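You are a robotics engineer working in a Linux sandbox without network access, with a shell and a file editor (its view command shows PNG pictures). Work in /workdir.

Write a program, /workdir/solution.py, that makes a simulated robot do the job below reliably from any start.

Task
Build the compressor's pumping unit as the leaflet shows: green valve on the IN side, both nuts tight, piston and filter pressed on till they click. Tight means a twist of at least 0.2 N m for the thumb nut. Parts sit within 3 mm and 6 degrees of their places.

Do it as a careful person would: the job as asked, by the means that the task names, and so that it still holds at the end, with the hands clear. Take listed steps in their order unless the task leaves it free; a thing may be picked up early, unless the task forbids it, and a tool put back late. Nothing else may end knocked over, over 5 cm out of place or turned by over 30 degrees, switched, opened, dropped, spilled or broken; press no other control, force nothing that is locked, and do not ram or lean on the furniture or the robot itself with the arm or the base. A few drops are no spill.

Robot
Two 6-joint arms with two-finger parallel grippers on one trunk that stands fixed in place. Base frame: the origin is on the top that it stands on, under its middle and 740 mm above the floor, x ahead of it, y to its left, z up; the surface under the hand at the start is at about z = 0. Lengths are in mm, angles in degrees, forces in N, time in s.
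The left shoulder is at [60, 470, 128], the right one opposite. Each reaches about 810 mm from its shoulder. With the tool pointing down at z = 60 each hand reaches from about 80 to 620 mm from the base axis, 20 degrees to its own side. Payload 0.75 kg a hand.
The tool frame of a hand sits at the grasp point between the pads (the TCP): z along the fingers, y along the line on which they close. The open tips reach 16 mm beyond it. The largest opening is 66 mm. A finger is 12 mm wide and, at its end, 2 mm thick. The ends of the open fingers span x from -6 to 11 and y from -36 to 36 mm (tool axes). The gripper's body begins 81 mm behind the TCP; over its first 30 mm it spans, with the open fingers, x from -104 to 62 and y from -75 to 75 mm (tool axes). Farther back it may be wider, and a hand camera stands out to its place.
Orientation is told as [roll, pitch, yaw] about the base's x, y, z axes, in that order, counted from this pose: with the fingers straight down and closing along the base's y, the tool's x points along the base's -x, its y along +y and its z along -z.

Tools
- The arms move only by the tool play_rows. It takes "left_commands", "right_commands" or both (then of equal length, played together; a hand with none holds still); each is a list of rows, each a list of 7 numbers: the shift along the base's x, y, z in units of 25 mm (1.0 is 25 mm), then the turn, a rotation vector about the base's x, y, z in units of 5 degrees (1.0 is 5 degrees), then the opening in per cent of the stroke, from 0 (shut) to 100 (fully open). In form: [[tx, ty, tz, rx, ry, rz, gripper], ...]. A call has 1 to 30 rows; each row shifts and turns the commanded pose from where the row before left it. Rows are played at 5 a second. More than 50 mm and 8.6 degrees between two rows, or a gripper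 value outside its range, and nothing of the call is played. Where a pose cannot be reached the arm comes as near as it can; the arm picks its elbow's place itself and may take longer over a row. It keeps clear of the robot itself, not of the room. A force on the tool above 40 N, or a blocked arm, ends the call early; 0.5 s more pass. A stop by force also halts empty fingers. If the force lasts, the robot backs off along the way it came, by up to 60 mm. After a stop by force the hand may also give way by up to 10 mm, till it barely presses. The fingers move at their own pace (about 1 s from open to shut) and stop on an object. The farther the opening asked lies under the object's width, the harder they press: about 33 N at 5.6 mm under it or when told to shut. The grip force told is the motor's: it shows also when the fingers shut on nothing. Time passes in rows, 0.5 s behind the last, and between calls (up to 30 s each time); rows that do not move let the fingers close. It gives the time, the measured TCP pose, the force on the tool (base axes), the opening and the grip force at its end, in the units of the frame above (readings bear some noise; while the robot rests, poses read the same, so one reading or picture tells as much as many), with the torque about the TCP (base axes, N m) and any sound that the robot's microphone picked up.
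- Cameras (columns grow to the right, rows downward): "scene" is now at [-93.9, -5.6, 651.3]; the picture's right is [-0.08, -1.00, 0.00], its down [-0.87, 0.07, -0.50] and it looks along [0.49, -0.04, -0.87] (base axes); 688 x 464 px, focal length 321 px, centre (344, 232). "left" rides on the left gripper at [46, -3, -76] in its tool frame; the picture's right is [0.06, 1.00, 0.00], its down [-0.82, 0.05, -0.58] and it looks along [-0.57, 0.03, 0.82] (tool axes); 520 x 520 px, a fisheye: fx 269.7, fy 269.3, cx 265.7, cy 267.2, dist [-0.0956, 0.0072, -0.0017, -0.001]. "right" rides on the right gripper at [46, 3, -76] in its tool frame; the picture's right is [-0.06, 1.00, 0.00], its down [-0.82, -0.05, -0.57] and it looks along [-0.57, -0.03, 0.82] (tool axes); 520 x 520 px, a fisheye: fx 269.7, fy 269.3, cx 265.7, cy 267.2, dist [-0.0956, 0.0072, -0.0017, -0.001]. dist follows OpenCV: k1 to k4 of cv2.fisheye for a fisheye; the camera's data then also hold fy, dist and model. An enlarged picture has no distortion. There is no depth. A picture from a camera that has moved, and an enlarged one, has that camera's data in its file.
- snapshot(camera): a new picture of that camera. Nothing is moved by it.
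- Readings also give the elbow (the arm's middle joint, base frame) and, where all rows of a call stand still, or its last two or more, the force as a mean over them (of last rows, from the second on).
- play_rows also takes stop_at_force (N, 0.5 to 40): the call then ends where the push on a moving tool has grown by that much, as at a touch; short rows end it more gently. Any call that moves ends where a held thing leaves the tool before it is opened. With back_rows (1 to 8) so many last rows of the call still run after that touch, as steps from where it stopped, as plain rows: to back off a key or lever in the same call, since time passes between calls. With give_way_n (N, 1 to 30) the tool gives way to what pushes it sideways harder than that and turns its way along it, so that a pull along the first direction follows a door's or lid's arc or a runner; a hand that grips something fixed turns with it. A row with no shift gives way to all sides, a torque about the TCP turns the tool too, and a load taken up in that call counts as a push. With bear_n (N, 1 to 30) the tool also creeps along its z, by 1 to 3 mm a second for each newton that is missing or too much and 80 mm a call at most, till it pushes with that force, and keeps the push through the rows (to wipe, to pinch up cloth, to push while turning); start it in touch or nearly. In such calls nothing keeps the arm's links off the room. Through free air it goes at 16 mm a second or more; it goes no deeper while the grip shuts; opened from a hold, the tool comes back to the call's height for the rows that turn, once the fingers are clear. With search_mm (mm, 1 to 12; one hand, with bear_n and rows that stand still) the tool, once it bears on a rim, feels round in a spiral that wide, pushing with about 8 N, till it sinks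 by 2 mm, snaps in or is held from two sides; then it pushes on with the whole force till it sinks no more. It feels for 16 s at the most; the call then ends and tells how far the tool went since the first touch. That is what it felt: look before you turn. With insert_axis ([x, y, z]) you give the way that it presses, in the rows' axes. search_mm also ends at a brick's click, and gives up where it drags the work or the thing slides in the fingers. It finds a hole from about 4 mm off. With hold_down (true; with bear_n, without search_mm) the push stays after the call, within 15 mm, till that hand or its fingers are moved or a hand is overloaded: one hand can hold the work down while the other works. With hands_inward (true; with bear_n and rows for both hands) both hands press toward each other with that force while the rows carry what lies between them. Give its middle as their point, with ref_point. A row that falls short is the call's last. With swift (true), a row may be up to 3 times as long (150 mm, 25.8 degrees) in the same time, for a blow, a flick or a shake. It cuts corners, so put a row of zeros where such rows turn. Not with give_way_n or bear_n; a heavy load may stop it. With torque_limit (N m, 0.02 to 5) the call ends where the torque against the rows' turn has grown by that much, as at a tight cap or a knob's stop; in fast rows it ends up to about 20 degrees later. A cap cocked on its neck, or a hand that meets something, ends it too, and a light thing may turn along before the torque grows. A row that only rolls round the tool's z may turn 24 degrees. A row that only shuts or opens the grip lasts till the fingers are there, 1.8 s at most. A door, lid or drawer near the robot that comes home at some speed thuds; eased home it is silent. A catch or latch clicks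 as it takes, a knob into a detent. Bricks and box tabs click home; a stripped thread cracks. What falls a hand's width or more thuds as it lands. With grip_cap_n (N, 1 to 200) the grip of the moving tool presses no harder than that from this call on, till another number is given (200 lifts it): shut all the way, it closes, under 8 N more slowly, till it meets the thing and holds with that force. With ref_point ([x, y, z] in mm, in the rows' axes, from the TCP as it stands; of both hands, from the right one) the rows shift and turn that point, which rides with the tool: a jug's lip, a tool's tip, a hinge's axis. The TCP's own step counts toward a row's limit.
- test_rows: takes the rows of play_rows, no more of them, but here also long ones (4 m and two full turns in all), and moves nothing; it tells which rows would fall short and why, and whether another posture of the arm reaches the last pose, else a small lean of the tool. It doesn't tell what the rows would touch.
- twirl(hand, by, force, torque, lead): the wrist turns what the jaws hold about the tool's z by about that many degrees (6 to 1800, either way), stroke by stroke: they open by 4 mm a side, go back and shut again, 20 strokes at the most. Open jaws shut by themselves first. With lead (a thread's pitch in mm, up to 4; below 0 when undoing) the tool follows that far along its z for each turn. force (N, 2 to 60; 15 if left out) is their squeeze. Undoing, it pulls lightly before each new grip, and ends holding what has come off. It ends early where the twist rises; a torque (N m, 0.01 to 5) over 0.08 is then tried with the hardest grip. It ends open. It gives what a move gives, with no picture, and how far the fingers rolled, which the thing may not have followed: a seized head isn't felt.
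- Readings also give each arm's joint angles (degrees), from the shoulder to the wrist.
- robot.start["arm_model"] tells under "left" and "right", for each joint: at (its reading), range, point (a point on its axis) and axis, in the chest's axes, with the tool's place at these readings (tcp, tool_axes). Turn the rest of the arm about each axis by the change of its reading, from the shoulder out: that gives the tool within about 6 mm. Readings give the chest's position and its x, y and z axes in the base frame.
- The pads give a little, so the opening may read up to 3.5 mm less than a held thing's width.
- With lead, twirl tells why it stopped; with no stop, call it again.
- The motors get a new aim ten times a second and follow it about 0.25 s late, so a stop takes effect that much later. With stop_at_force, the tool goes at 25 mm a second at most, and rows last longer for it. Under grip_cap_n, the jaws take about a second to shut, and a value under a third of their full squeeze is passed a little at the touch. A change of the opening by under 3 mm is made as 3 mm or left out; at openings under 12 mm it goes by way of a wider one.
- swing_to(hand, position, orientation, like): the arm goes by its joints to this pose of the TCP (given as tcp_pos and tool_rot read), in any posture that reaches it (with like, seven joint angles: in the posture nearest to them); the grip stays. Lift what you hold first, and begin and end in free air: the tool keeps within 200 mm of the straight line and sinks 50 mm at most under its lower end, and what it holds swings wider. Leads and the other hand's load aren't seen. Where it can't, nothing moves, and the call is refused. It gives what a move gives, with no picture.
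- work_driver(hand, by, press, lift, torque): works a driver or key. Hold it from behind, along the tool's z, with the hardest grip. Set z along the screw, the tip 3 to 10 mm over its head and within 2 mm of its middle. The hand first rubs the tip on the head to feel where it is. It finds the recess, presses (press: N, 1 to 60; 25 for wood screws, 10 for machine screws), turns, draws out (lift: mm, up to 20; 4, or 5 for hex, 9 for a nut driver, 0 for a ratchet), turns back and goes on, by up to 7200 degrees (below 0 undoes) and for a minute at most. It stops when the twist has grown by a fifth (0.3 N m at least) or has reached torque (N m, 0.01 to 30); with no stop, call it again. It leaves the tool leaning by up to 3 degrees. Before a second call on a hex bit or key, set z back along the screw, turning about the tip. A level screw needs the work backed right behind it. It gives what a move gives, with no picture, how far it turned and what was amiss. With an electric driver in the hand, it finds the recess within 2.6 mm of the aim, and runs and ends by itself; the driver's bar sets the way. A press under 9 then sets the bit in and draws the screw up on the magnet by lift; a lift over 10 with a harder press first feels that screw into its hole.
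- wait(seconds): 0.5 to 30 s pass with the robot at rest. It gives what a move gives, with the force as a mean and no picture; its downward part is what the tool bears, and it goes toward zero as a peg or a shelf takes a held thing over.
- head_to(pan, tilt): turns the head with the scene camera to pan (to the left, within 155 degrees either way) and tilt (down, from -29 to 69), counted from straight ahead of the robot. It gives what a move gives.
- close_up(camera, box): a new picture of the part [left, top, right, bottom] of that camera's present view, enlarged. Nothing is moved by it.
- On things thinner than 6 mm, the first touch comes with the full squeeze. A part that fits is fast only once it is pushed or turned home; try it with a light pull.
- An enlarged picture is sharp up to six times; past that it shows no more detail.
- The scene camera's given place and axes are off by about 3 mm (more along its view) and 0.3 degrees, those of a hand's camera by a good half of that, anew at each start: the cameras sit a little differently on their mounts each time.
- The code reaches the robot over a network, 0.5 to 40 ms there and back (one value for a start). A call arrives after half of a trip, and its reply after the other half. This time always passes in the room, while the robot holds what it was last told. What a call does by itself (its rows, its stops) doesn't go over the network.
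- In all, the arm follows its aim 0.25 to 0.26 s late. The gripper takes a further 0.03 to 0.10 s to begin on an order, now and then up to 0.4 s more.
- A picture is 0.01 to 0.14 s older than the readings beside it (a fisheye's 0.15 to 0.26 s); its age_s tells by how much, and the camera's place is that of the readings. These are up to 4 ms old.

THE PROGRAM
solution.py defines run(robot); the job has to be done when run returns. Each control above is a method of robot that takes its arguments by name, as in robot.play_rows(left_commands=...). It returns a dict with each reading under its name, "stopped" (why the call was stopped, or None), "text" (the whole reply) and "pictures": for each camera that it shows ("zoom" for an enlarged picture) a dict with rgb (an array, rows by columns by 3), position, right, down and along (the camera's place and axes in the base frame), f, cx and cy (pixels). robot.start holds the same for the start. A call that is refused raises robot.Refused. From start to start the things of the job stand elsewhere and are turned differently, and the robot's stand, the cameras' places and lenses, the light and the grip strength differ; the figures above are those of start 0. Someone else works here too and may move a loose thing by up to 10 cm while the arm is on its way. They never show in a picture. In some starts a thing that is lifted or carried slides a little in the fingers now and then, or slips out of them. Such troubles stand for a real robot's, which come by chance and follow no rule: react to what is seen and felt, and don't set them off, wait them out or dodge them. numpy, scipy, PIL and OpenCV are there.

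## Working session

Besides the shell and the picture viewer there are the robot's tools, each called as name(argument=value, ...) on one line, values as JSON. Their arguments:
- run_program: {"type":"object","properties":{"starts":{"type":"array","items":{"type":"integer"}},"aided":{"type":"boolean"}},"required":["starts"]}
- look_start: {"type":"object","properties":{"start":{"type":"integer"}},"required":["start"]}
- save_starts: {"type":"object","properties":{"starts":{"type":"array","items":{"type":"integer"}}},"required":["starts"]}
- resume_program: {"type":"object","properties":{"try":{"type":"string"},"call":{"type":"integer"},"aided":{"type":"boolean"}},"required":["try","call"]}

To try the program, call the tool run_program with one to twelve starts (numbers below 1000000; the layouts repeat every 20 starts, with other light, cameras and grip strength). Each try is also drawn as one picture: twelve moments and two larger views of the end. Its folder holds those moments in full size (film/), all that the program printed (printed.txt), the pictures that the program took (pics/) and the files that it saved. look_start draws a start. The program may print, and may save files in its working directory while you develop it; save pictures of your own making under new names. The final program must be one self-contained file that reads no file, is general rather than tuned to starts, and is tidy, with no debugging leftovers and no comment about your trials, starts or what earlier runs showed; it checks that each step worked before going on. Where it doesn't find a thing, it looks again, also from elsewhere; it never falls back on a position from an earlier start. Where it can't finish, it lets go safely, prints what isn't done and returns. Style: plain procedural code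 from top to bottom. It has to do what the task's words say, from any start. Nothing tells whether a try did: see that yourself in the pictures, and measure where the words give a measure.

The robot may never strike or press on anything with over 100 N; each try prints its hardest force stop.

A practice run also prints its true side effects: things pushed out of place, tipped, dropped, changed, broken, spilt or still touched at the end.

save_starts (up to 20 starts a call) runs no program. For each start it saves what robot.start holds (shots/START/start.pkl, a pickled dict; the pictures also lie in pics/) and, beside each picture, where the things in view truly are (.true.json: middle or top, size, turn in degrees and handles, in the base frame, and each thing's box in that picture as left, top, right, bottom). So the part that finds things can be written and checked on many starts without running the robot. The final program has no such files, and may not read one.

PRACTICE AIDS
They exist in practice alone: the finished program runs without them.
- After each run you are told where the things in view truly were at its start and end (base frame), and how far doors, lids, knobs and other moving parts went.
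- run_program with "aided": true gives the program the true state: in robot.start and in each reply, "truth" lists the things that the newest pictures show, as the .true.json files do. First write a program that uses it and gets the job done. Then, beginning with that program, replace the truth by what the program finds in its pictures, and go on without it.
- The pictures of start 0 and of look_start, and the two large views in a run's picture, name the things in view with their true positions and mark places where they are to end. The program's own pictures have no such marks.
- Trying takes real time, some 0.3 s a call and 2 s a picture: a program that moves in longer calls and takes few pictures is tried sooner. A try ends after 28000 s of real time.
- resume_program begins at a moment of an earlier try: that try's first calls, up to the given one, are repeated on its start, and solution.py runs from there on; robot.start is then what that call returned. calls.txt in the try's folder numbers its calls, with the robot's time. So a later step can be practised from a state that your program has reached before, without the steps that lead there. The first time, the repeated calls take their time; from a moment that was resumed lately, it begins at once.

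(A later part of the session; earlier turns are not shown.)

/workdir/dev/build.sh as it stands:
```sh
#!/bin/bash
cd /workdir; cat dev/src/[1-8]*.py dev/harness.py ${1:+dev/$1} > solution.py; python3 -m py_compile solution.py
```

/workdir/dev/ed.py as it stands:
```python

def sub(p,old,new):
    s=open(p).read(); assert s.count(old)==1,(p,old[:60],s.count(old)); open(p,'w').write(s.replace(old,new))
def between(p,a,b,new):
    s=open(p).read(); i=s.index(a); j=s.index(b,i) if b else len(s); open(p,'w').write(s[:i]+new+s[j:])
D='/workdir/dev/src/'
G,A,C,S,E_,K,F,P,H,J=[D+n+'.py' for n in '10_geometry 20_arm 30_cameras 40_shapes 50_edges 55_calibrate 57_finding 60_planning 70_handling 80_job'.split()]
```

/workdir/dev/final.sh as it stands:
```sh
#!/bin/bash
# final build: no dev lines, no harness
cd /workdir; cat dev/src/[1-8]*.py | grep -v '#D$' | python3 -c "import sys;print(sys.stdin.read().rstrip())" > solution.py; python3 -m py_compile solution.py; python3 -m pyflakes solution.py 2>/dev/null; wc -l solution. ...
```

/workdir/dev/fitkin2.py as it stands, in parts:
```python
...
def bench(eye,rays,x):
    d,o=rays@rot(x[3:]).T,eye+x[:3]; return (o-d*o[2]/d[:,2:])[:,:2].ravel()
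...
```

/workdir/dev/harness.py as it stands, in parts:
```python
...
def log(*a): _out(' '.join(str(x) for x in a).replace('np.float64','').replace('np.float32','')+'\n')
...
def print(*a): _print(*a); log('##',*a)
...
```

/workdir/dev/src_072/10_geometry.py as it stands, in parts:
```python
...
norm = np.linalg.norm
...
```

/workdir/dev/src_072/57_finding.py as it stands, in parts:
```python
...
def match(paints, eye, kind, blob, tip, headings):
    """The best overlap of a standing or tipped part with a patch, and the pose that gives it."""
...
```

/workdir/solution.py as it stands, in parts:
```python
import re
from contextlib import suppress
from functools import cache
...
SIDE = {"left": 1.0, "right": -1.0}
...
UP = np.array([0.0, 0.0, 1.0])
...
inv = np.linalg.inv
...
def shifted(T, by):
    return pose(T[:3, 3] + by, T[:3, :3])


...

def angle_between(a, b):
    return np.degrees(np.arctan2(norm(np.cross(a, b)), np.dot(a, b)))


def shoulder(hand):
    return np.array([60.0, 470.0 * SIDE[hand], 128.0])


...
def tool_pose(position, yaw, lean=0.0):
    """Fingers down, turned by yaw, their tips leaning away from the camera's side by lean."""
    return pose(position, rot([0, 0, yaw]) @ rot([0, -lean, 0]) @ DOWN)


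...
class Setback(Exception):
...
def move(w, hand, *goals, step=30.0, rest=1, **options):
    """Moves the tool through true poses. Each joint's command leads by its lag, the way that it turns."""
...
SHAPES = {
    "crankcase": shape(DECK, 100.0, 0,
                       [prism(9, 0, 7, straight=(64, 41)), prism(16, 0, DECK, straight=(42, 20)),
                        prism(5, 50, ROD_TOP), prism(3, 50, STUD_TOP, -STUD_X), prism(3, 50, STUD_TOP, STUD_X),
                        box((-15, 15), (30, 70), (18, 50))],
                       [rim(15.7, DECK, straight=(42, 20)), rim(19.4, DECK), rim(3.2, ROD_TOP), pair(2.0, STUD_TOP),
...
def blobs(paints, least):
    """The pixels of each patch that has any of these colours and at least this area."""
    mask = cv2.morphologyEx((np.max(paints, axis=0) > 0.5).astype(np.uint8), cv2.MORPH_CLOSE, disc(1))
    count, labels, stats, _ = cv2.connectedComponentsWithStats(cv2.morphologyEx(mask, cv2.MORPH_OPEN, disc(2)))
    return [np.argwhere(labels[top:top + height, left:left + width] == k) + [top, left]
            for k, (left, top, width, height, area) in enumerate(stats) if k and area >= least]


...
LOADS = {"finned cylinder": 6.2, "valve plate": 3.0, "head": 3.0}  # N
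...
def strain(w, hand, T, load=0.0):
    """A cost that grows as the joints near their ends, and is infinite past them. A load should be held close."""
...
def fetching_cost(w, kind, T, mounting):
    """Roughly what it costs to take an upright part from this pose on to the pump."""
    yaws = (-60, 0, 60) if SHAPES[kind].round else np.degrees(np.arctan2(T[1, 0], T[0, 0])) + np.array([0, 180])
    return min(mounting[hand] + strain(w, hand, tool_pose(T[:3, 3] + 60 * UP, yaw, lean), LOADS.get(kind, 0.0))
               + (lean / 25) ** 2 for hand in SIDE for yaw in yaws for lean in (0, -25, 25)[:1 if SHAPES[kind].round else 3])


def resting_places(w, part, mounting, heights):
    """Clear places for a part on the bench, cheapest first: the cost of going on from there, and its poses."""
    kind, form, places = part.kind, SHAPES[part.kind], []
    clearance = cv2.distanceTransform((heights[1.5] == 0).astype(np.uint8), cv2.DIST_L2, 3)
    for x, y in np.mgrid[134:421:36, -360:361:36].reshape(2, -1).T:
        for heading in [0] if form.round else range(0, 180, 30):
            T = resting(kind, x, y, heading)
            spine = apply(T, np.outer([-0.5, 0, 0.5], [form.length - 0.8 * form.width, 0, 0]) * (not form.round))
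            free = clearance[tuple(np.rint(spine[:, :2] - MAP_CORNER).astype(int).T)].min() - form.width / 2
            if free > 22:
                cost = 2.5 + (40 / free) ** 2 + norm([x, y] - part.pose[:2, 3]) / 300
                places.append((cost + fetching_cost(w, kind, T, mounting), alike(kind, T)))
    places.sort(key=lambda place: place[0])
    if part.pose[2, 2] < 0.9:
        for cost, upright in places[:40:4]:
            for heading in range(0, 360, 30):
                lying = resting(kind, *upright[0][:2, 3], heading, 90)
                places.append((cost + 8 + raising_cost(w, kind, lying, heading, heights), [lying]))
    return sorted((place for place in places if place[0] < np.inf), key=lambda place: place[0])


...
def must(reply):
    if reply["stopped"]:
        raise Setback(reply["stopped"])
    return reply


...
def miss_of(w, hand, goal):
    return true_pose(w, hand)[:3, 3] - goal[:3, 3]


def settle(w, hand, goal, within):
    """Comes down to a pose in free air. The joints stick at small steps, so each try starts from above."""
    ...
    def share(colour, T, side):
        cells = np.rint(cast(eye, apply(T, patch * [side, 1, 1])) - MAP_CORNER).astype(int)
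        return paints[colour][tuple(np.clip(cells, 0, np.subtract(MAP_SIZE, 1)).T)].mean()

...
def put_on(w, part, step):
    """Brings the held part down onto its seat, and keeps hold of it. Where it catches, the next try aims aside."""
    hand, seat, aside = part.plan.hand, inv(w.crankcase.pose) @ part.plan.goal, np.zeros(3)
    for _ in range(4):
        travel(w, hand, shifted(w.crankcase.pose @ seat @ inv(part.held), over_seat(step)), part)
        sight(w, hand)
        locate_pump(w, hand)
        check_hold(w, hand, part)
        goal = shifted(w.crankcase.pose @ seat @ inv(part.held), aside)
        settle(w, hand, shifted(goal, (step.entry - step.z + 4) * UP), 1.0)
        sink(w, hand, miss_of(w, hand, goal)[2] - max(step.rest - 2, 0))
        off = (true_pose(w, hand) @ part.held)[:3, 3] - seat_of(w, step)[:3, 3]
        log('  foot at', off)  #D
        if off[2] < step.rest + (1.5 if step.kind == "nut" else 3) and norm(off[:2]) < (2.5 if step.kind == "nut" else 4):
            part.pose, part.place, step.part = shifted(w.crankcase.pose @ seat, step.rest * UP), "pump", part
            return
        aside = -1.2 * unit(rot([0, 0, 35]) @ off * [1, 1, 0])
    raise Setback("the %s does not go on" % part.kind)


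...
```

```bash
cd /workdir; python3 - <<'E'
import glob,re,numpy as np,collections
R=collections.defaultdict(list); N=collections.defaultdict(list)
for f in sorted(glob.glob('runs/0[5-7]*_start*/log.txt')):
    if f[5:8] not in('052','059','063','072'): continue
    kind=None;held=False;prev=''
    for l in open(f):
        m=re.match(r'([a-z ]+) (left|right) leans',l)
        if m: kind=m.group(1)
        if l.startswith('  settle'):
            t=np.array([[float(v) for v in x.split()] for x in re.findall(r'\[([^\]]*)\]',l)])
            key=(kind=='finned cylinder' and 'heavy' or kind in('valve plate','head') and 'mid' or 'light') if ' fit ' in prev and 'crankcase' not in prev else 'empty'
            N[key].append((len(t)-1,np.linalg.norm(t[-1]*[1,1,.5])))
            for i in range(1,len(t)-1): R[key].append((t[i,:2],t[i+1,:2]))
        prev=l
for k,v in R.items():
    a=np.array([x[0] for x in v]);b=np.array([x[1] for x in v]); n=np.array(N[k])
    print(k,len(n),'tries',np.bincount(n[:,0].astype(int)),'final>2:',(n[:,1]>2).sum(),'gain',((a*b).sum()/(a*a).sum()).round(2),'rms',np.sqrt((a*a).sum(1).mean()).round(2),np.sqrt((b*b).sum(1).mean()).round(2))
    big=np.linalg.norm(a,axis=1)>2; print('   big',big.sum(),np.percentile((a*b).sum(1)[big]/(a*a).sum(1)[big],[10,30,50,70,90]).round(2))
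E
```

```text
light 379 tries [  0 173  97  56  22  18  13] final>2: 3 gain -0.46 rms 1.44 1.18
   big 47 [-0.93 -0.76 -0.58 -0.41 -0.19]
heavy 50 tries [ 0  8  9 14  8  7  4] final>2: 3 gain -0.02 rms 2.04 2.02
   big 30 [-1.1  -0.75 -0.54 -0.33  0.82]
mid 83 tries [ 0 22 15 18 14  8  6] final>2: 1 gain -0.49 rms 1.68 1.29
   big 35 [-0.96 -0.71 -0.57 -0.43 -0.17]
empty 2038 tries [   0 1663  243   81   33   14    4] final>2: 4 gain -0.28 rms 1.73 1.42
   big 119 [-0.94 -0.73 -0.55 -0.28  0.25]
```

```bash
cd /workdir; python3 - <<'E'
exec(open('/workdir/dev/ed.py').read())
between(H,'def settle(w, hand, goal, within):','        miss, goal = miss_of','''def settle(w, hand, goal, within):
    """Comes down to a pose in free air.

    The joints stick at small steps and then overshoot, so each try starts from above and mends only part of a miss."""
    must(move(w, hand, shifted(goal, 9 * UP), step=10))
    trail = [miss_of(w, hand, goal)]  #D
    miss = np.zeros(3)
    for tries in range(6):
        aim = shifted(goal, miss * [0.35, 0.35, 0])
        must(move(w, hand, shifted(aim, 8 * UP), aim, step=5))
''')
E
dev/final.sh; awk 'length>120{print FILENAME": "FNR": "$0}' solution.py; grep -n "#" solution.py | grep -v "# ------" | cut -c1-160
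```

```text
1884 solution.py
339:    r, g, b = np.moveaxis(np.log(rgb.astype(np.float32) + 4), -1, 0)
solution.py: 669:     """Fits (shape, pose) pairs to a view as one body, from near by, then from farther off. Returns as fit_edges does."""
solution.py: 1024:         ways = [((0, 0, form.height * (0.5 + along)), form.width, twist, roll, 6 * abs(along) + abs(twist) / 6 + abs(roll) / 12)
solution.py: 1145:                + (lean / 25) ** 2 for hand in SIDE for yaw in yaws for lean in (0, -25, 25)[:1 if SHAPES[kind].round else 3])
solution.py: 1237:     mock.parts = [SimpleNamespace(kind=part.kind, place=part.place, pose=shifted(part.pose, shift * (part.place == "pump")))
solution.py: 1622:         if off[2] < step.rest + (1.5 if step.kind == "nut" else 3) and norm(off[:2]) < (2.5 if step.kind == "nut" else 4):
15:# Lengths are in mm, angles in degrees; a pose is a 4 x 4 matrix.
98:# The readings come from the motors. w.error[hand] holds what makes them true: six joint
99:# offsets, the pose of the arm's foot, and the pose of the camera on its mount.
454:# A part's frame stands at the middle of its foot, z up, x along its length. A shape has convex
455:# lumps (as corners and as planes), rims (edges that show in pictures) and round walls.
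459:TIGHT, SEATED, WRIST_FRICTION = 0.2, 0.12, 0.04  # N m
542:# A finger's cross-sections in the tool's frame: z, x from and to, and y from and to beyond the opening.
923:# The room is a map of heights. A part is a namespace of kind, pose and place ("bench", "hand", "pump").
929:KNOBS = {"head": (32, 12.0), "crankcase": (81, 10.0)}  # height and width
930:LOADS = {"finned cylinder": 6.2, "valve plate": 3.0, "head": 3.0}  # N
931:EASY_TORQUE = 10.3  # N m
932:KEEP_OUT = [prism(114, 0, 45), prism(102, 0, 68)]  # the robot holds a hand this far off an arm's foot
1768:# The leaflet's steps: the part, its seat toward the IN side and its height, the height at which it first
1769:# meets the pump, and how far over its seat it rests before it is pressed or screwed home.
```

```bash
cd /workdir; python3 - <<'E'
exec(open('/workdir/dev/ed.py').read())
sub(E_,'"""Fits (shape, pose) pairs to a view as one body, from near by, then from farther off. Returns as fit_edges does."""','"""Fits (shape, pose) pairs to a view as one body, from near by, then from farther off. Returns motion and share."""')
sub(P,'''        ways = [((0, 0, form.height * (0.5 + along)), form.width, twist, roll, 6 * abs(along) + abs(twist) / 6 + abs(roll) / 12)
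''','''        ways = [((0, 0, form.height * (0.5 + along)), form.width, twist, roll,
                 6 * abs(along) + abs(twist) / 6 + abs(roll) / 12)
''')
between(P,'    yaws = (-60, 0, 60) if','def resting_places','''    heading = np.degrees(np.arctan2(T[1, 0], T[0, 0]))
    yaws, leans = ((-60, 0, 60), [0]) if SHAPES[kind].round else ((heading, heading + 180), [0, -25, 25])
    return min(mounting[hand] + strain(w, hand, tool_pose(T[:3, 3] + 60 * UP, yaw, lean), LOADS.get(kind, 0.0))
               + (lean / 25) ** 2 for hand, yaw, lean in product(SIDE, yaws, leans))


''')
sub(P,'''    mock.parts = [SimpleNamespace(kind=part.kind, place=part.place, pose=shifted(part.pose, shift * (part.place == "pump")))
''','''    mock.parts = [SimpleNamespace(kind=part.kind, place=part.place,
                                  pose=shifted(part.pose, shift * (part.place == "pump")))
''')
sub(H,'''        if off[2] < step.rest + (1.5 if step.kind == "nut" else 3) and norm(off[:2]) < (2.5 if step.kind == "nut" else 4):
''','''        if off[2] < step.rest + most_above and norm(off[:2]) < most_aside:
''')
sub(H,'''aside = part.plan.hand, inv(w.crankcase.pose) @ part.plan.goal, np.zeros(3)
''','''aside = part.plan.hand, inv(w.crankcase.pose) @ part.plan.goal, np.zeros(3)
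    most_above, most_aside = (1.5, 2.5) if step.kind == "nut" else (3, 4)
''')
sub(G,'import re\n','''"""Builds the compressor's pumping unit as its leaflet shows.

The arms are first calibrated on the grain of the bench. The parts are found by colour and outline, and each
is measured again from the hand before it is gripped and before it is put on. Every step is checked by sight,
touch or sound; after a setback the bench is looked at anew. The job itself is at the end of the file.
"""
import re
''')
E
dev/final.sh; awk 'length>120{print FILENAME": "FNR": "$0}' solution.py; python3 - <<'E'
import ast,re
src=open('/workdir/solution.py').read(); t=ast.parse(src)
names=[n.name for n in t.body if isinstance(n,(ast.FunctionDef,ast.ClassDef))]+[x.id for n in t.body if isinstance(n,ast.Assign) for x in ast.walk(n.targets[0]) if isinstance(x,ast.Name)]
print('unused:',[n for n in names if len(re.findall(r'\b'+n+r'\b',src))<2])
# unused locals / undefined globals
import builtins,symtable
top=symtable.symtable(src,'s','exec'); G={s.get_name() for s in top.get_symbols() if s.is_assigned() or s.is_imported() or s.is_namespace()}
def walk(tb):
    for s in tb.get_symbols():
        if s.is_global() and s.get_name() not in G and not hasattr(builtins,s.get_name()): print('undefined',tb.get_name(),s.get_name())
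    for c in tb.get_children(): walk(c)
walk(top)
for f in t.body:
    if isinstance(f,ast.FunctionDef):
        st={x.id for x in ast.walk(f) if isinstance(x,ast.Name) and isinstance(x.ctx,ast.Store)}|{a.arg for a in f.args.args}
        ld={x.id for x in ast.walk(f) if isinstance(x,ast.Name) and isinstance(x.ctx,ast.Load)}
        if st-ld-{'_'}: print('unused local',f.name,st-ld-{'_'})
print(re.findall(r'\n\n\n\n+',src), 'open(' in src)
E
```

```text
1894 solution.py
345:    r, g, b = np.moveaxis(np.log(rgb.astype(np.float32) + 4), -1, 0)
unused: ['angle_between']
unused local blobs {'count'}
unused local prepare {'step'}
[] False
```

```bash
cd /workdir; python3 - <<'E'
exec(open('/workdir/dev/ed.py').read())
s=open(G).read()
if 'def angle_between' in s: between(G,'def angle_between','def shoulder(','')
s=open(F).read()
if 'count, labels, stats, _' in s: sub(F,'count, labels, stats, _ =','_, labels, stats, _ =')
E
grep -n "angle_between" dev/src/*.py dev/harness.py; dev/final.sh; awk 'length>120' solution.py; sed -n 1,22p solution.py; grep -n -A16 "^def settle" solution.py; ls runs | tail -3
```

```text
1890 solution.py
341:    r, g, b = np.moveaxis(np.log(rgb.astype(np.float32) + 4), -1, 0)
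"""Builds the compressor's pumping unit as its leaflet shows.

The arms are first calibrated on the grain of the bench. The parts are found by colour and outline, and each
is measured again from the hand before it is gripped and before it is put on. Every step is checked by sight,
touch or sound; after a setback the bench is looked at anew. The job itself is at the end of the file.
"""
import re
from contextlib import suppress
from functools import cache
from itertools import product
from types import SimpleNamespace

import cv2
import numpy as np
from scipy.ndimage import gaussian_filter1d
from scipy.optimize import least_squares
from scipy.spatial import ConvexHull
from scipy.spatial.transform import Rotation

# ---------------------------------------------------------------- poses and kinematics
# Lengths are in mm, angles in degrees; a pose is a 4 x 4 matrix.

1310:def settle(w, hand, goal, within):
1311-    """Comes down to a pose in free air.
1312-
1313-    The joints stick at small steps and then overshoot, so each try starts from above and mends only part of a miss."""
1314-    must(move(w, hand, shifted(goal, 9 * UP), step=10))
1315-    miss = np.zeros(3)
1316-    for tries in range(6):
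1317-        aim = shifted(goal, miss * [0.35, 0.35, 0])
1318-        must(move(w, hand, shifted(aim, 8 * UP), aim, step=5))
1319-        miss, goal = miss_of(w, hand, goal), pose(goal[:3, 3], true_pose(w, hand)[:3, :3])
1320-        if norm(miss * [1, 1, 0.5]) < within * (1 + tries / 8):
1321-            break
1322-    if norm(miss) > 5:
1323-        raise Setback("the hand cannot get to its place")
1324-
1325-
1326-def sink(w, hand, depth):
072_start138
072_start139
073_start130
```

```bash
cd /workdir; dev/build.sh
```

```text
(no output)
```

run_program(starts=[140,141,143,144,146,149,152,154,155,157,158,159])

```text
start 140: the program ran to its end; ended at 1283 s after 788 calls; force stops 0; side effects: none; picture: runs/074_start140/film.png
truly, at the start (base frame, mm): cylinder liner middle [447.0, 167.0, 25.0], turned 58.0 degrees; finned cylinder middle [386.0, 326.0, 23.0], turned 18.0 degrees; valve plate middle [451.0, -27.0, 5.0], turned -94.0 degrees; inlet valve middle [116.0, -75.0, 10.0], turned 42.0 degrees; outlet valve middle [219.0, -205.0, 10.0], turned -43.0 degrees; cylinder head middle [205.0, -332.0, 18.0], turned -13.0 degrees; black spacer middle [298.0, -91.0, 4.0], turned -96.0 degrees; black spacer middle [463.0, -229.0, 4.0], turned -155.0 degrees; piston middle [268.0, 235.0, 14.0], turned 77.0 degrees; thumb nut middle [272.0, -201.0, 7.0], turned 159.0 degrees; thumb nut middle [211.0, -28.0, 7.0], turned -103.0 degrees; intake filter middle [203.0, -82.0, 15.0], turned -14.0 degrees; pump crankcase middle [330.0, 30.0, 81.0], turned -90.0 degrees; leaflet middle [626.0, 60.0, 133.0], turned -97.0 degrees
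truly, at the end (base frame, mm): finned cylinder middle [317.0, 30.0, 89.0], turned -92.0 degrees; valve plate middle [317.0, 30.0, 117.0], turned -92.0 degrees; cylinder head middle [317.0, 29.0, 140.0], turned 88.0 degrees; black spacer middle [316.0, -4.0, 150.0], turned -67.0 degrees; thumb nut middle [317.0, -4.0, 160.0], turned -141.0 degrees; thumb nut middle [319.0, 63.0, 160.0], turned 95.0 degrees; intake filter middle [317.0, 29.0, 168.0], turned 5.0 degrees; pressure gauge middle [290.0, 673.0, 43.0], turned -90.0 degrees; regulator bonnet middle [405.0, 670.0, 32.0], turned -90.0 degrees; wooden stand middle [290.0, 725.0, 11.0], turned -90.0 degrees; blue coupler middle [290.0, 777.0, 34.0], turned -90.0 degrees; valve plunger middle [380.0, 800.0, 25.0], turned -90.0 degrees
Trouble with the nut: the hand cannot get to its place

start 141: the program ran to its end; ended at 1385 s after 799 calls; force stops 0; side effects: none; picture: runs/074_start141/film.png
truly, at the start (base frame, mm): cylinder liner middle [87.0, 198.0, 25.0], turned -176.0 degrees; finned cylinder middle [393.0, 225.0, 23.0], turned -110.0 degrees; valve plate middle [259.0, 354.0, 5.0], turned 2.0 degrees; inlet valve middle [202.0, -225.0, 10.0], turned 93.0 degrees; outlet valve middle [391.0, -127.0, 10.0], turned -68.0 degrees; cylinder head middle [420.0, -9.0, 18.0], turned 176.0 degrees; black spacer middle [432.0, -102.0, 4.0], turned -64.0 degrees; black spacer middle [387.0, 61.0, 4.0], turned 120.0 degrees; piston middle [423.0, 367.0, 14.0], turned 152.0 degrees; thumb nut middle [298.0, -59.0, 7.0], turned 39.0 degrees; thumb nut middle [373.0, -171.0, 7.0], turned -155.0 degrees; intake filter middle [337.0, -261.0, 15.0], turned 168.0 degrees; pump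 crankcase middle [280.0, 80.0, 81.0], turned -90.0 degrees; leaflet middle [605.0, 98.0, 133.0], turned -97.0 degrees
truly, at the end (base frame, mm): finned cylinder middle [267.0, 81.0, 89.0], turned -92.0 degrees; valve plate middle [267.0, 81.0, 117.0], turned -92.0 degrees; cylinder head middle [268.0, 80.0, 140.0], turned 88.0 degrees; thumb nut middle [269.0, 114.0, 160.0], turned 161.0 degrees; thumb nut middle [267.0, 46.0, 160.0], turned 83.0 degrees; intake filter middle [268.0, 80.0, 168.0], turned 46.0 degrees; pressure gauge middle [240.0, 723.0, 43.0], turned -90.0 degrees; regulator bonnet middle [355.0, 720.0, 32.0], turned -90.0 degrees; wooden stand middle [240.0, 775.0, 11.0], turned -90.0 degrees
Trouble with the filter: the filter is not where it was

start 143: the program ran to its end; ended at 1218 s after 712 calls; force stops 0; side effects: none; picture: runs/074_start143/film.png
truly, at the start (base frame, mm): cylinder liner middle [251.0, 226.0, 25.0], turned -49.0 degrees; finned cylinder middle [359.0, 438.0, 23.0], turned -170.0 degrees; valve plate middle [219.0, 361.0, 5.0], turned 59.0 degrees; inlet valve middle [132.0, -100.0, 10.0], turned 164.0 degrees; outlet valve middle [269.0, -163.0, 10.0], turned -118.0 degrees; cylinder head middle [91.0, -210.0, 18.0], turned 157.0 degrees; black spacer middle [325.0, -279.0, 4.0], turned 143.0 degrees; black spacer middle [348.0, -73.0, 4.0], turned 167.0 degrees; piston middle [325.0, 269.0, 14.0], turned 48.0 degrees; thumb nut middle [232.0, -66.0, 7.0], turned 81.0 degrees; thumb nut middle [410.0, -1.0, 7.0], turned 142.0 degrees; intake filter middle [183.0, -180.0, 15.0], turned 172.0 degrees; pump crankcase middle [280.0, 80.0, 81.0], turned -90.0 degrees; leaflet middle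 [576.0, 172.0, 133.0], turned -92.0 degrees
truly, at the end (base frame, mm): finned cylinder middle [269.0, 81.0, 89.0], turned 89.0 degrees; valve plate middle [269.0, 80.0, 117.0], turned 89.0 degrees; cylinder head middle [269.0, 79.0, 140.0], turned 89.0 degrees; thumb nut middle [270.0, 114.0, 160.0], turned -128.0 degrees; thumb nut middle [268.0, 46.0, 160.0], turned -97.0 degrees; intake filter middle [269.0, 79.0, 168.0], turned 14.0 degrees; pressure gauge middle [240.0, 723.0, 43.0], turned -90.0 degrees; regulator bonnet middle [355.0, 720.0, 32.0], turned -90.0 degrees; wooden stand middle [240.0, 775.0, 11.0], turned -90.0 degrees
Trouble with the finned cylinder: the finned cylinder is not where it was

start 144: the program ran to its end; ended at 1646 s after 1055 calls; force stops 0; side effects: none; picture: runs/074_start144/film.png
truly, at the start (base frame, mm): cylinder liner middle [200.0, 357.0, 25.0], turned 50.0 degrees; finned cylinder middle [162.0, 238.0, 23.0], turned -25.0 degrees; valve plate middle [259.0, 74.0, 5.0], turned -157.0 degrees; inlet valve middle [114.0, -220.0, 10.0], turned -148.0 degrees; outlet valve middle [157.0, 137.0, 10.0], turned -38.0 degrees; cylinder head middle [240.0, -163.0, 18.0], turned 26.0 degrees; black spacer middle [22.0, 123.0, 4.0], turned -8.0 degrees; black spacer middle [-49.0, -198.0, 4.0], turned -2.0 degrees; piston middle [39.0, 286.0, 14.0], turned 106.0 degrees; thumb nut middle [236.0, -69.0, 7.0], turned 157.0 degrees; thumb nut middle [420.0, -219.0, 7.0], turned -144.0 degrees; intake filter middle [128.0, -274.0, 15.0], turned -156.0 degrees; leaflet middle [452.0, 52.0, 133.0], turned -96.0 degrees; pump crankcase middle [130.0, 30.0, 81.0], turned -90.0 degrees; regulator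 bonnet middle [205.0, 670.0, 32.0], turned -90.0 degrees
truly, at the end (base frame, mm): finned cylinder middle [151.0, 29.0, 89.0], turned 89.0 degrees; valve plate middle [151.0, 30.0, 117.0], turned -91.0 degrees; cylinder head middle [150.0, 29.0, 140.0], turned 89.0 degrees; black spacer middle [151.0, 63.0, 150.0], turned -39.0 degrees; black spacer middle [150.0, -6.0, 150.0], turned -79.0 degrees; thumb nut middle [151.0, 63.0, 160.0], turned 103.0 degrees; thumb nut middle [150.0, -5.0, 160.0], turned -65.0 degrees; intake filter middle [150.0, 29.0, 168.0], turned 127.0 degrees; regulator bonnet middle [205.0, 670.0, 32.0], turned -90.0 degrees; wooden stand middle [90.0, 725.0, 11.0], turned -90.0 degrees
Trouble with the piston: the fingers have missed the valve plate
Trouble with the filter: the filter does not go on

start 146: the program ran to its end; ended at 1377 s after 805 calls; force stops 0; side effects: none; picture: runs/074_start146/film.png
truly, at the start (base frame, mm): cylinder liner middle [308.0, 386.0, 25.0], turned -10.0 degrees; finned cylinder middle [330.0, 199.0, 23.0], turned -54.0 degrees; valve plate middle [85.0, 236.0, 5.0], turned -8.0 degrees; inlet valve middle [270.0, -282.0, 10.0], turned 117.0 degrees; outlet valve middle [372.0, -167.0, 10.0], turned -100.0 degrees; cylinder head middle [477.0, -306.0, 18.0], turned 90.0 degrees; black spacer middle [172.0, -308.0, 4.0], turned 168.0 degrees; black spacer middle [308.0, -121.0, 4.0], turned 63.0 degrees; piston middle [261.0, 100.0, 14.0], turned 158.0 degrees; thumb nut middle [328.0, -329.0, 7.0], turned -132.0 degrees; thumb nut middle [323.0, -188.0, 7.0], turned -88.0 degrees; intake filter middle [352.0, -78.0, 15.0], turned 2.0 degrees; pump crankcase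 middle [230.0, -20.0, 81.0], turned -90.0 degrees; leaflet middle [520.0, -11.0, 133.0], turned -95.0 degrees
truly, at the end (base frame, mm): finned cylinder middle [217.0, -19.0, 89.0], turned -90.0 degrees; valve plate middle [217.0, -20.0, 117.0], turned 90.0 degrees; inlet valve middle [217.0, -9.0, 126.0], turned 146.0 degrees; outlet valve middle [217.0, -31.0, 126.0], turned -176.0 degrees; cylinder head middle [216.0, -20.0, 140.0], turned 90.0 degrees; black spacer middle [217.0, -54.0, 150.0], turned -179.0 degrees; black spacer middle [217.0, 15.0, 150.0], turned 92.0 degrees; piston middle [217.0, -20.0, 86.0], turned 77.0 degrees; thumb nut middle [217.0, 14.0, 160.0], turned 36.0 degrees; thumb nut middle [216.0, -54.0, 160.0], turned 49.0 degrees; intake filter middle [216.0, -20.0, 168.0], turned 106.0 degrees; pressure gauge middle [190.0, 623.0, 43.0], turned -90.0 degrees; regulator bonnet middle [305.0, 620.0, 32.0], turned -90.0 degrees; wooden stand middle [190.0, 675.0, 11.0], turned -90.0 degrees
Trouble with the piston: the piston is not where it was
Trouble with the valve plate: stopped in row 7 (left hand): the held thing left the tool; the commanded pose i
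Trouble with the valve plate: stopped in row 3 (left hand): the held thing left the tool; the commanded pose i

start 149: the program ran to its end; ended at 1319 s after 774 calls; force stops 0; side effects: none; picture: runs/074_start149/film.png
truly, at the start (base frame, mm): cylinder liner middle [191.0, 205.0, 25.0], turned -37.0 degrees; finned cylinder middle [290.0, 317.0, 23.0], turned 162.0 degrees; valve plate middle [335.0, 83.0, 5.0], turned 78.0 degrees; inlet valve middle [317.0, -127.0, 10.0], turned 50.0 degrees; outlet valve middle [379.0, -138.0, 10.0], turned -26.0 degrees; cylinder head middle [197.0, -460.0, 18.0], turned -85.0 degrees; black spacer middle [482.0, -244.0, 4.0], turned 31.0 degrees; black spacer middle [272.0, -169.0, 4.0], turned 153.0 degrees; piston middle [157.0, -190.0, 14.0], turned -142.0 degrees; thumb nut middle [95.0, -124.0, 7.0], turned -12.0 degrees; thumb nut middle [321.0, -440.0, 7.0], turned 83.0 degrees; intake filter middle [238.0, -214.0, 15.0], turned 0.0 degrees; pump crankcase middle [230.0, -70.0, 81.0], turned -90.0 degrees; leaflet middle [521.0, 15.0, 133.0], turned -92.0 degrees
truly, at the end (base frame, mm): cylinder liner middle [218.0, -67.0, 87.0], turned -52.0 degrees; finned cylinder middle [218.0, -67.0, 89.0], turned -90.0 degrees; valve plate middle [219.0, -67.0, 117.0], turned 90.0 degrees; inlet valve middle [219.0, -56.0, 126.0], turned 126.0 degrees; outlet valve middle [219.0, -78.0, 126.0], turned -86.0 degrees; cylinder head middle [218.0, -68.0, 140.0], turned -90.0 degrees; black spacer middle [219.0, -102.0, 150.0], turned -179.0 degrees; black spacer middle [218.0, -34.0, 150.0], turned 153.0 degrees; piston middle [218.0, -67.0, 86.0], turned -159.0 degrees; thumb nut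 middle [218.0, -101.0, 160.0], turned 173.0 degrees; thumb nut middle [218.0, -33.0, 160.0], turned -93.0 degrees; intake filter middle [218.0, -68.0, 168.0], turned -15.0 degrees; pressure gauge middle [190.0, 573.0, 43.0], turned -90.0 degrees; regulator bonnet middle [305.0, 570.0, 32.0], turned -90.0 degrees; wooden stand middle [190.0, 625.0, 11.0], turned -90.0 degrees; blue coupler middle [190.0, 677.0, 34.0], turned -90.0 degrees
Trouble with the valve plate: the valve plate does not sit on its place
Trouble with the head: the hand cannot get to its place

start 152: the program ran to its end; ended at 1351 s after 811 calls; force stops 0; side effects: none; picture: runs/074_start152/film.png
truly, at the start (base frame, mm): cylinder liner middle [340.0, 179.0, 25.0], turned 129.0 degrees; finned cylinder middle [34.0, 152.0, 23.0], turned 146.0 degrees; valve plate middle [306.0, 14.0, 5.0], turned -53.0 degrees; inlet valve middle [72.0, -225.0, 10.0], turned 147.0 degrees; outlet valve middle [236.0, -330.0, 10.0], turned 52.0 degrees; cylinder head middle [193.0, -175.0, 18.0], turned 82.0 degrees; black spacer middle [312.0, -329.0, 4.0], turned -62.0 degrees; black spacer middle [127.0, -271.0, 4.0], turned 87.0 degrees; piston middle [177.0, 224.0, 14.0], turned 130.0 degrees; thumb nut middle [72.0, -37.0, 7.0], turned -20.0 degrees; thumb nut middle [42.0, -104.0, 7.0], turned 43.0 degrees; intake filter middle [315.0, -167.0, 15.0], turned 7.0 degrees; regulator bonnet middle [255.0, 620.0, 32.0], turned -90.0 degrees; leaflet middle [510.0, -76.0, 133.0], turned -93.0 degrees; pressure gauge middle [140.0, 623.0, 43.0], turned -90.0 degrees; pump crankcase middle [180.0, -20.0, 81.0], turned -90.0 degrees
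truly, at the end (base frame, mm): finned cylinder middle [196.0, 3.0, 89.0], turned -94.0 degrees; valve plate middle [196.0, 3.0, 117.0], turned -94.0 degrees; cylinder head middle [196.0, 2.0, 140.0], turned 86.0 degrees; black spacer middle [199.0, 37.0, 150.0], turned 23.0 degrees; black spacer middle [194.0, -31.0, 150.0], turned 52.0 degrees; thumb nut middle [194.0, -31.0, 160.0], turned -163.0 degrees; thumb nut middle [198.0, 37.0, 160.0], turned 55.0 degrees; intake filter middle [196.0, 2.0, 168.0], turned 131.0 degrees; regulator bonnet middle [255.0, 620.0, 32.0], turned -90.0 degrees; pressure gauge middle [140.0, 623.0, 43.0], turned -90.0 degrees; wooden stand middle [140.0, 675.0, 11.0], turned -90.0 degrees; blue coupler middle [140.0, 727.0, 34.0], turned -90.0 degrees; valve plunger middle [230.0, 750.0, 25.0], turned -90.0 degrees

start 154: the program ran to its end; ended at 1437 s after 832 calls; force stops 1, the hardest at 40 N; side effects: none; picture: runs/074_start154/film.png
truly, at the start (base frame, mm): cylinder liner middle [471.0, 250.0, 25.0], turned 35.0 degrees; finned cylinder middle [356.0, 258.0, 23.0], turned -150.0 degrees; valve plate middle [456.0, 130.0, 5.0], turned -79.0 degrees; inlet valve middle [480.0, 39.0, 10.0], turned -82.0 degrees; outlet valve middle [293.0, -167.0, 10.0], turned -102.0 degrees; cylinder head middle [399.0, -288.0, 18.0], turned 164.0 degrees; black spacer middle [133.0, -261.0, 4.0], turned -141.0 degrees; black spacer middle [210.0, -160.0, 4.0], turned 36.0 degrees; piston middle [255.0, 155.0, 14.0], turned 67.0 degrees; thumb nut middle [488.0, -33.0, 7.0], turned 127.0 degrees; thumb nut middle [295.0, -249.0, 7.0], turned -123.0 degrees; intake filter middle [460.0, -108.0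, 15.0], turned 101.0 degrees; pump crankcase middle [330.0, 30.0, 81.0], turned -90.0 degrees; leaflet middle [648.0, -26.0, 133.0], turned -86.0 degrees
truly, at the end (base frame, mm): finned cylinder middle [320.0, 37.0, 89.0], turned 90.0 degrees; valve plate middle [320.0, 37.0, 117.0], turned -90.0 degrees; cylinder head middle [320.0, 36.0, 140.0], turned -90.0 degrees; black spacer middle [321.0, 3.0, 150.0], turned -150.0 degrees; thumb nut middle [321.0, 71.0, 160.0], turned -156.0 degrees; thumb nut middle [320.0, 3.0, 160.0], turned -58.0 degrees; intake filter middle [320.0, 36.0, 168.0], turned -106.0 degrees; pressure gauge middle [290.0, 673.0, 43.0], turned -90.0 degrees; regulator bonnet middle [405.0, 670.0, 32.0], turned -90.0 degrees; wooden stand middle [290.0, 725.0, 11.0], turned -90.0 degrees; blue coupler middle [290.0, 777.0, 34.0], turned -90.0 degrees; valve plunger middle [380.0, 800.0, 25.0], turned -90.0 degrees
Trouble with the nut: stopped in row 3 (right hand): the force on the tool passed its limit at 40 N (t

start 155: the program ran to its end; ended at 1230 s after 745 calls; force stops 0; side effects: none; picture: runs/074_start155/film.png
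truly, at the start (base frame, mm): cylinder liner middle [274.0, 287.0, 25.0], turned 37.0 degrees; finned cylinder middle [317.0, 185.0, 23.0], turned 43.0 degrees; valve plate middle [67.0, 139.0, 5.0], turned -50.0 degrees; inlet valve middle [233.0, -250.0, 10.0], turned 170.0 degrees; outlet valve middle [116.0, -248.0, 10.0], turned 106.0 degrees; cylinder head middle [351.0, -14.0, 18.0], turned 113.0 degrees; black spacer middle [109.0, -85.0, 4.0], turned -85.0 degrees; black spacer middle [330.0, -155.0, 4.0], turned -50.0 degrees; piston middle [215.0, 175.0, 14.0], turned -110.0 degrees; thumb nut middle [114.0, 37.0, 7.0], turned 53.0 degrees; thumb nut middle [324.0, -290.0, 7.0], turned 162.0 degrees; intake filter middle [250.0, -186.0, 15.0], turned -100.0 degrees; pump crankcase middle [230.0, 30.0, 81.0], turned -90.0 degrees; leaflet middle [550.0, -52.0, 133.0], turned -81.0 degrees
truly, at the end (base frame, mm): finned cylinder middle [223.0, -8.0, 89.0], turned -92.0 degrees; valve plate middle [223.0, -8.0, 117.0], turned 88.0 degrees; cylinder head middle [223.0, -9.0, 140.0], turned 88.0 degrees; thumb nut middle [222.0, -43.0, 160.0], turned -172.0 degrees; thumb nut middle [224.0, 25.0, 160.0], turned -34.0 degrees; intake filter middle [223.0, -9.0, 168.0], turned 60.0 degrees; pressure gauge middle [190.0, 673.0, 43.0], turned -90.0 degrees; regulator bonnet middle [305.0, 670.0, 32.0], turned -90.0 degrees; wooden stand middle [190.0, 725.0, 11.0], turned -90.0 degrees; blue coupler middle [190.0, 777.0, 34.0], turned -90.0 degrees; valve plunger middle [280.0, 800.0, 25.0], turned -90.0 degrees

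start 157: the program ran to its end; ended at 1226 s after 710 calls; force stops 0; side effects: none; picture: runs/074_start157/film.png
truly, at the start (base frame, mm): cylinder liner middle [117.0, 104.0, 25.0], turned 48.0 degrees; finned cylinder middle [266.0, 470.0, 23.0], turned 118.0 degrees; valve plate middle [258.0, 303.0, 5.0], turned -86.0 degrees; inlet valve middle [460.0, 16.0, 10.0], turned -37.0 degrees; outlet valve middle [395.0, 187.0, 10.0], turned -126.0 degrees; cylinder head middle [146.0, -122.0, 18.0], turned 23.0 degrees; black spacer middle [387.0, 29.0, 4.0], turned 58.0 degrees; black spacer middle [427.0, -89.0, 4.0], turned 132.0 degrees; piston middle [362.0, 471.0, 14.0], turned 20.0 degrees; thumb nut middle [138.0, -259.0, 7.0], turned -49.0 degrees; thumb nut middle [157.0, 10.0, 7.0], turned 5.0 degrees; intake filter middle [361.0, -65.0, 15.0], turned -20.0 degrees; pump crankcase middle [280.0, 80.0, 81.0], turned -90.0 degrees; leaflet middle [601.0, 153.0, 133.0], turned -88.0 degrees
truly, at the end (base frame, mm): finned cylinder middle [268.0, 84.0, 89.0], turned 89.0 degrees; valve plate middle [268.0, 84.0, 117.0], turned -91.0 degrees; cylinder head middle [268.0, 82.0, 140.0], turned -91.0 degrees; thumb nut middle [268.0, 49.0, 160.0], turned 57.0 degrees; thumb nut middle [269.0, 117.0, 160.0], turned 101.0 degrees; intake filter middle [268.0, 82.0, 168.0], turned -78.0 degrees; pressure gauge middle [240.0, 723.0, 43.0], turned -90.0 degrees; regulator bonnet middle [355.0, 720.0, 32.0], turned -90.0 degrees; wooden stand middle [240.0, 775.0, 11.0], turned -90.0 degrees; blue coupler middle [240.0, 827.0, 34.0], turned -90.0 degrees

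start 158: the program ran to its end; ended at 1375 s after 823 calls; force stops 1, the hardest at 44 N; side effects: none; picture: runs/074_start158/film.png
truly, at the start (base frame, mm): cylinder liner middle [84.0, 37.0, 25.0], turned -87.0 degrees; finned cylinder middle [93.0, 185.0, 23.0], turned 96.0 degrees; valve plate middle [231.0, 248.0, 5.0], turned 70.0 degrees; inlet valve middle [254.0, 0.0, 10.0], turned -16.0 degrees; outlet valve middle [339.0, -258.0, 10.0], turned 56.0 degrees; cylinder head middle [236.0, -521.0, 18.0], turned -145.0 degrees; black spacer middle [391.0, -375.0, 4.0], turned -179.0 degrees; black spacer middle [259.0, -430.0, 4.0], turned 147.0 degrees; piston middle [338.0, 2.0, 14.0], turned 85.0 degrees; thumb nut middle [313.0, -301.0, 7.0], turned 90.0 degrees; thumb nut middle [351.0, -167.0, 7.0], turned -18.0 degrees; intake filter middle [174.0, -390.0, 15.0], turned -48.0 degrees; regulator bonnet middle [305.0, 520.0, 32.0], turned -90.0 degrees; pressure gauge middle [190.0, 523.0, 43.0], turned -90.0 degrees; blue coupler middle [190.0, 627.0, 34.0], turned -90.0 degrees; wooden stand middle [190.0, 575.0, 11.0], turned -90.0 degrees
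truly, at the end (base frame, mm): cylinder liner middle [218.0, -125.0, 87.0], turned -132.0 degrees; finned cylinder middle [217.0, -125.0, 89.0], turned 89.0 degrees; valve plate middle [218.0, -125.0, 117.0], turned 90.0 degrees; cylinder head middle [218.0, -125.0, 140.0], turned -91.0 degrees; black spacer middle [217.0, -158.0, 150.0], turned -163.0 degrees; piston middle [218.0, -124.0, 86.0], turned 99.0 degrees; thumb nut middle [218.0, -158.0, 160.0], turned -132.0 degrees; thumb nut middle [219.0, -90.0, 160.0], turned 119.0 degrees; intake filter middle [218.0, -125.0, 168.0], turned 167.0 degrees; pressure gauge middle [190.0, 523.0, 43.0], turned -90.0 degrees; regulator bonnet middle [305.0, 520.0, 32.0], turned -90.0 degrees; blue coupler middle [190.0, 627.0, 34.0], turned -90.0 degrees; wooden stand middle [190.0, 575.0, 11.0], turned -90.0 degrees; valve plunger middle [280.0, 650.0, 25.0], turned -90.0 degrees; regulator block middle [210.0, 800.0, 19.0], turned -90.0 degrees; pump crankcase middle [228.0, -124.0, 81.0], turned -91.0 degrees
Trouble with the finned cylinder: stopped in row 3 (right hand): the force on the tool passed its limit at 44 N (t
Trouble with the filter: the hand cannot get to its place

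start 159: the program ran to its end; ended at 1527 s after 1031 calls; force stops 0; side effects: none; picture: runs/074_start159/film.png
truly, at the start (base frame, mm): cylinder liner middle [288.0, 286.0, 25.0], turned -62.0 degrees; finned cylinder middle [-16.0, 222.0, 23.0], turned -126.0 degrees; valve plate middle [288.0, 166.0, 5.0], turned -61.0 degrees; inlet valve middle [291.0, 67.0, 10.0], turned 35.0 degrees; outlet valve middle [333.0, -274.0, 10.0], turned -98.0 degrees; cylinder head middle [-6.0, -273.0, 18.0], turned 128.0 degrees; black spacer middle [304.0, -88.0, 4.0], turned -131.0 degrees; black spacer middle [438.0, -157.0, 4.0], turned 95.0 degrees; piston middle [119.0, 233.0, 14.0], turned 62.0 degrees; thumb nut middle [269.0, -311.0, 7.0], turned -152.0 degrees; thumb nut middle [84.0, -90.0, 7.0], turned -168.0 degrees; intake filter middle [396.0, -241.0, 15.0], turned 69.0 degrees; leaflet middle [487.0, 116.0, 133.0], turned -84.0 degrees; pump crankcase middle [180.0, -20.0, 81.0], turned -90.0 degrees
truly, at the end (base frame, mm): finned cylinder middle [169.0, -21.0, 89.0], turned -90.0 degrees; valve plate middle [169.0, -21.0, 117.0], turned -90.0 degrees; cylinder head middle [170.0, -22.0, 140.0], turned 90.0 degrees; black spacer middle [170.0, 13.0, 150.0], turned 170.0 degrees; black spacer middle [169.0, -54.0, 150.0], turned 129.0 degrees; thumb nut middle [170.0, 13.0, 160.0], turned 142.0 degrees; thumb nut middle [169.0, -55.0, 160.0], turned -77.0 degrees; intake filter middle [170.0, -22.0, 168.0], turned 87.0 degrees; regulator bonnet middle [255.0, 620.0, 32.0], turned -90.0 degrees; pressure gauge middle [140.0, 623.0, 43.0], turned -90.0 degrees; wooden stand middle [140.0, 675.0, 11.0], turned -90.0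 degrees
Trouble with the filter: the filter does not go on
```

```bash
cd /workdir; cp -r dev/src dev/src_074; cat > dev/settles.py <<'E'
import glob,re,numpy as np,collections,sys
N=collections.defaultdict(list); R=collections.defaultdict(list)
for f in sorted(glob.glob('/workdir/runs/%s_start*/log.txt'%sys.argv[1])):
    kind=None;prev=''
    for l in open(f):
        m=re.match(r'([a-z ]+) (left|right) leans',l)
        if m: kind=m.group(1)
        if l.startswith('  settle'):
            t=np.array([[float(v) for v in x.split()] for x in re.findall(r'\[([^\]]*)\]',l)])
            key=(kind=='finned cylinder' and 'heavy' or kind in('valve plate','head') and 'mid' or 'light') if ' fit ' in prev and 'crankcase' not in prev else 'empty'
            N[key].append((len(t)-1,np.linalg.norm(t[-1]*[1,1,.5])))
            for i in range(1,len(t)-1): R[key].append((t[i,:2],t[i+1,:2]))
        prev=l
for k in sorted(N):
    n=np.array(N[k]); a=np.array([x[0] for x in R[k]]);b=np.array([x[1] for x in R[k]])
    print(k,len(n),'tries',np.bincount(n[:,0].astype(int)),'mean %.2f'%n[:,0].mean(),'final>2:',(n[:,1]>2).sum(),'gain %.2f'%((a*b).sum()/(a*a).sum()))
E
python3 dev/settles.py 072; python3 dev/settles.py 074; for s in 140 149 154 158; do echo "--- $s"; grep -B4 "^##" runs/074_start$s/log.txt | cut -c1-160; done
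```

```text
empty 567 tries [  0 461  62  22  15   5   2] mean 1.32 final>2: 3 gain -0.04
heavy 13 tries [0 2 4 1 3 2 1] mean 3.15 final>2: 1 gain -0.70
light 111 tries [ 0 48 32 14  5  7  5] mean 2.15 final>2: 1 gain -0.46
mid 24 tries [0 5 4 4 7 1 3] mean 3.17 final>2: 1 gain -0.43
empty 556 tries [  0 459  70  17   6   1   3] mean 1.25 final>2: 3 gain 0.00
heavy 12 tries [0 4 1 4 1 2] mean 2.67 final>2: 0 gain 0.20
light 121 tries [ 0 52 42 14  6  4  3] mean 1.98 final>2: 0 gain -0.00
mid 24 tries [ 0  7 10  4  3] mean 2.12 final>2: 0 gain 0.19
--- 140
  settle [0.1 0.1 9.5] [-0.1 -0.7 -0.8]
  twist 0.03 z 161.2 [ 4.2  1.3 16.5] 25.2 32.7 
[55]  locate nut [-0.2 -0.3 -0.4] 0.96
  settle [ 0.3 -0.9  9.7] [-1.4  1.3  0.9] [ 2.1 -1.3 -0.3] [-1.8  0.3  3.9] [-0.8  0.3 -4.3] [ 0.5 -0.9  4.6] [ 1.1 -0.  -5.1]
## Trouble with the nut: the hand cannot get to its place
--- 149
  settle [1.8 1.1 8.7] [-0.6 -0.3  1.7] [-1.4  0.4 -4.3] [ 0.9 -0.1  2.6] [ 0.4 -0.   0.2]
  sink 9>8.5 16>16.2 16>13.7 16>14.4 3>0.2 3>-0.0 3>0.1 left 1.1 [0.9, -1.1, 13.8]
  foot at [ 0.7 -1.   1.2]
[16]  seated 0.0 [-0.   0.2  2.5] 0.85 179
## Trouble with the valve plate: the valve plate does not sit on its place
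--
  >> 270 play_rows right hand out of reach, approached as f:row 3 (row 3: the arm would meet the robot's body; short by 3.0 mm and 0.0 degrees)
  >> 271 play_rows right hand out of reach, approached as f:row 3 (row 3: the arm would meet the robot's body; short by 4.0 mm and 0.0 degrees)
  >> 272 play_rows right hand out of reach, approached as f:row 3 (row 3: the arm would meet the robot's body; short by 3.0 mm and 0.0 degrees)
  settle [-0.7 -0.4 10.1] [ 0.6 -0.   5.7] [0.4 1.5 5.1] [0.2 0.3 5.9] [0.6 0.4 5.7] [1.6 0.2 4.5] [1.2 0.1 4.9]
## Trouble with the head: the hand cannot get to its place
--- 154
[58]  fit crankcase [ 1.5  1.6 -0.1] [ 0.  -0.  -0.1] [0.79, 0.75] 219
[59]  fit nut [ 0.4 -0.6  0. ] [-0.8  0.3  0.2] [0.97] 151
  settle [0.8 0.6 7. ] [0.6 0.6 2.1] [-0.1  0.3 -0.1]
  >> 520 play_rows stopped in row 3 (right hand): the force on the tool passed its limit at 40 N (the readings are from after the
## Trouble with the nut: stopped in row 3 (right hand): the force on the tool passed its limit at 40 N (t
--- 158
  down at [ 0.2 -0.7 -0.3] tips were 56.9
finned cylinder right leans 20/20 cost 1.0/1.8 True   t 215.4 call 124
[11]  locate finned cylinder [-0.9  1.  -0.5] 0.99
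  >> 131 play_rows stopped in row 3 (right hand): the force on the tool passed its limit at 44 N (the readings are from after the
## Trouble with the finned cylinder: stopped in row 3 (right hand): the force on the tool passed its limit at 44 N (t
--
  >> 712 play_rows right hand out of reach, approached as f:row 1 (row 1: the arm would meet the robot's body; short by 5.0 mm and 0.0 degrees)
  >> 713 play_rows right hand out of reach, approached as f:row 1 (row 1: the arm would meet the robot's body; short by 5.0 mm and 0.0 degrees)
  >> 714 play_rows right hand out of reach, approached as f:row 1 (row 1: the arm would meet the robot's body; short by 5.0 mm and 0.0 degrees)
  settle [-2.1 -0.4 54.2] [-2.2 -0.5 54.1] [-2.2 -0.5 53.9] [-2.3 -0.6 53.9] [-2.4 -0.7 53.8] [-2.4 -0.7 53.7] [-2.5 -0.8 53.7]
## Trouble with the filter: the hand cannot get to its place
```

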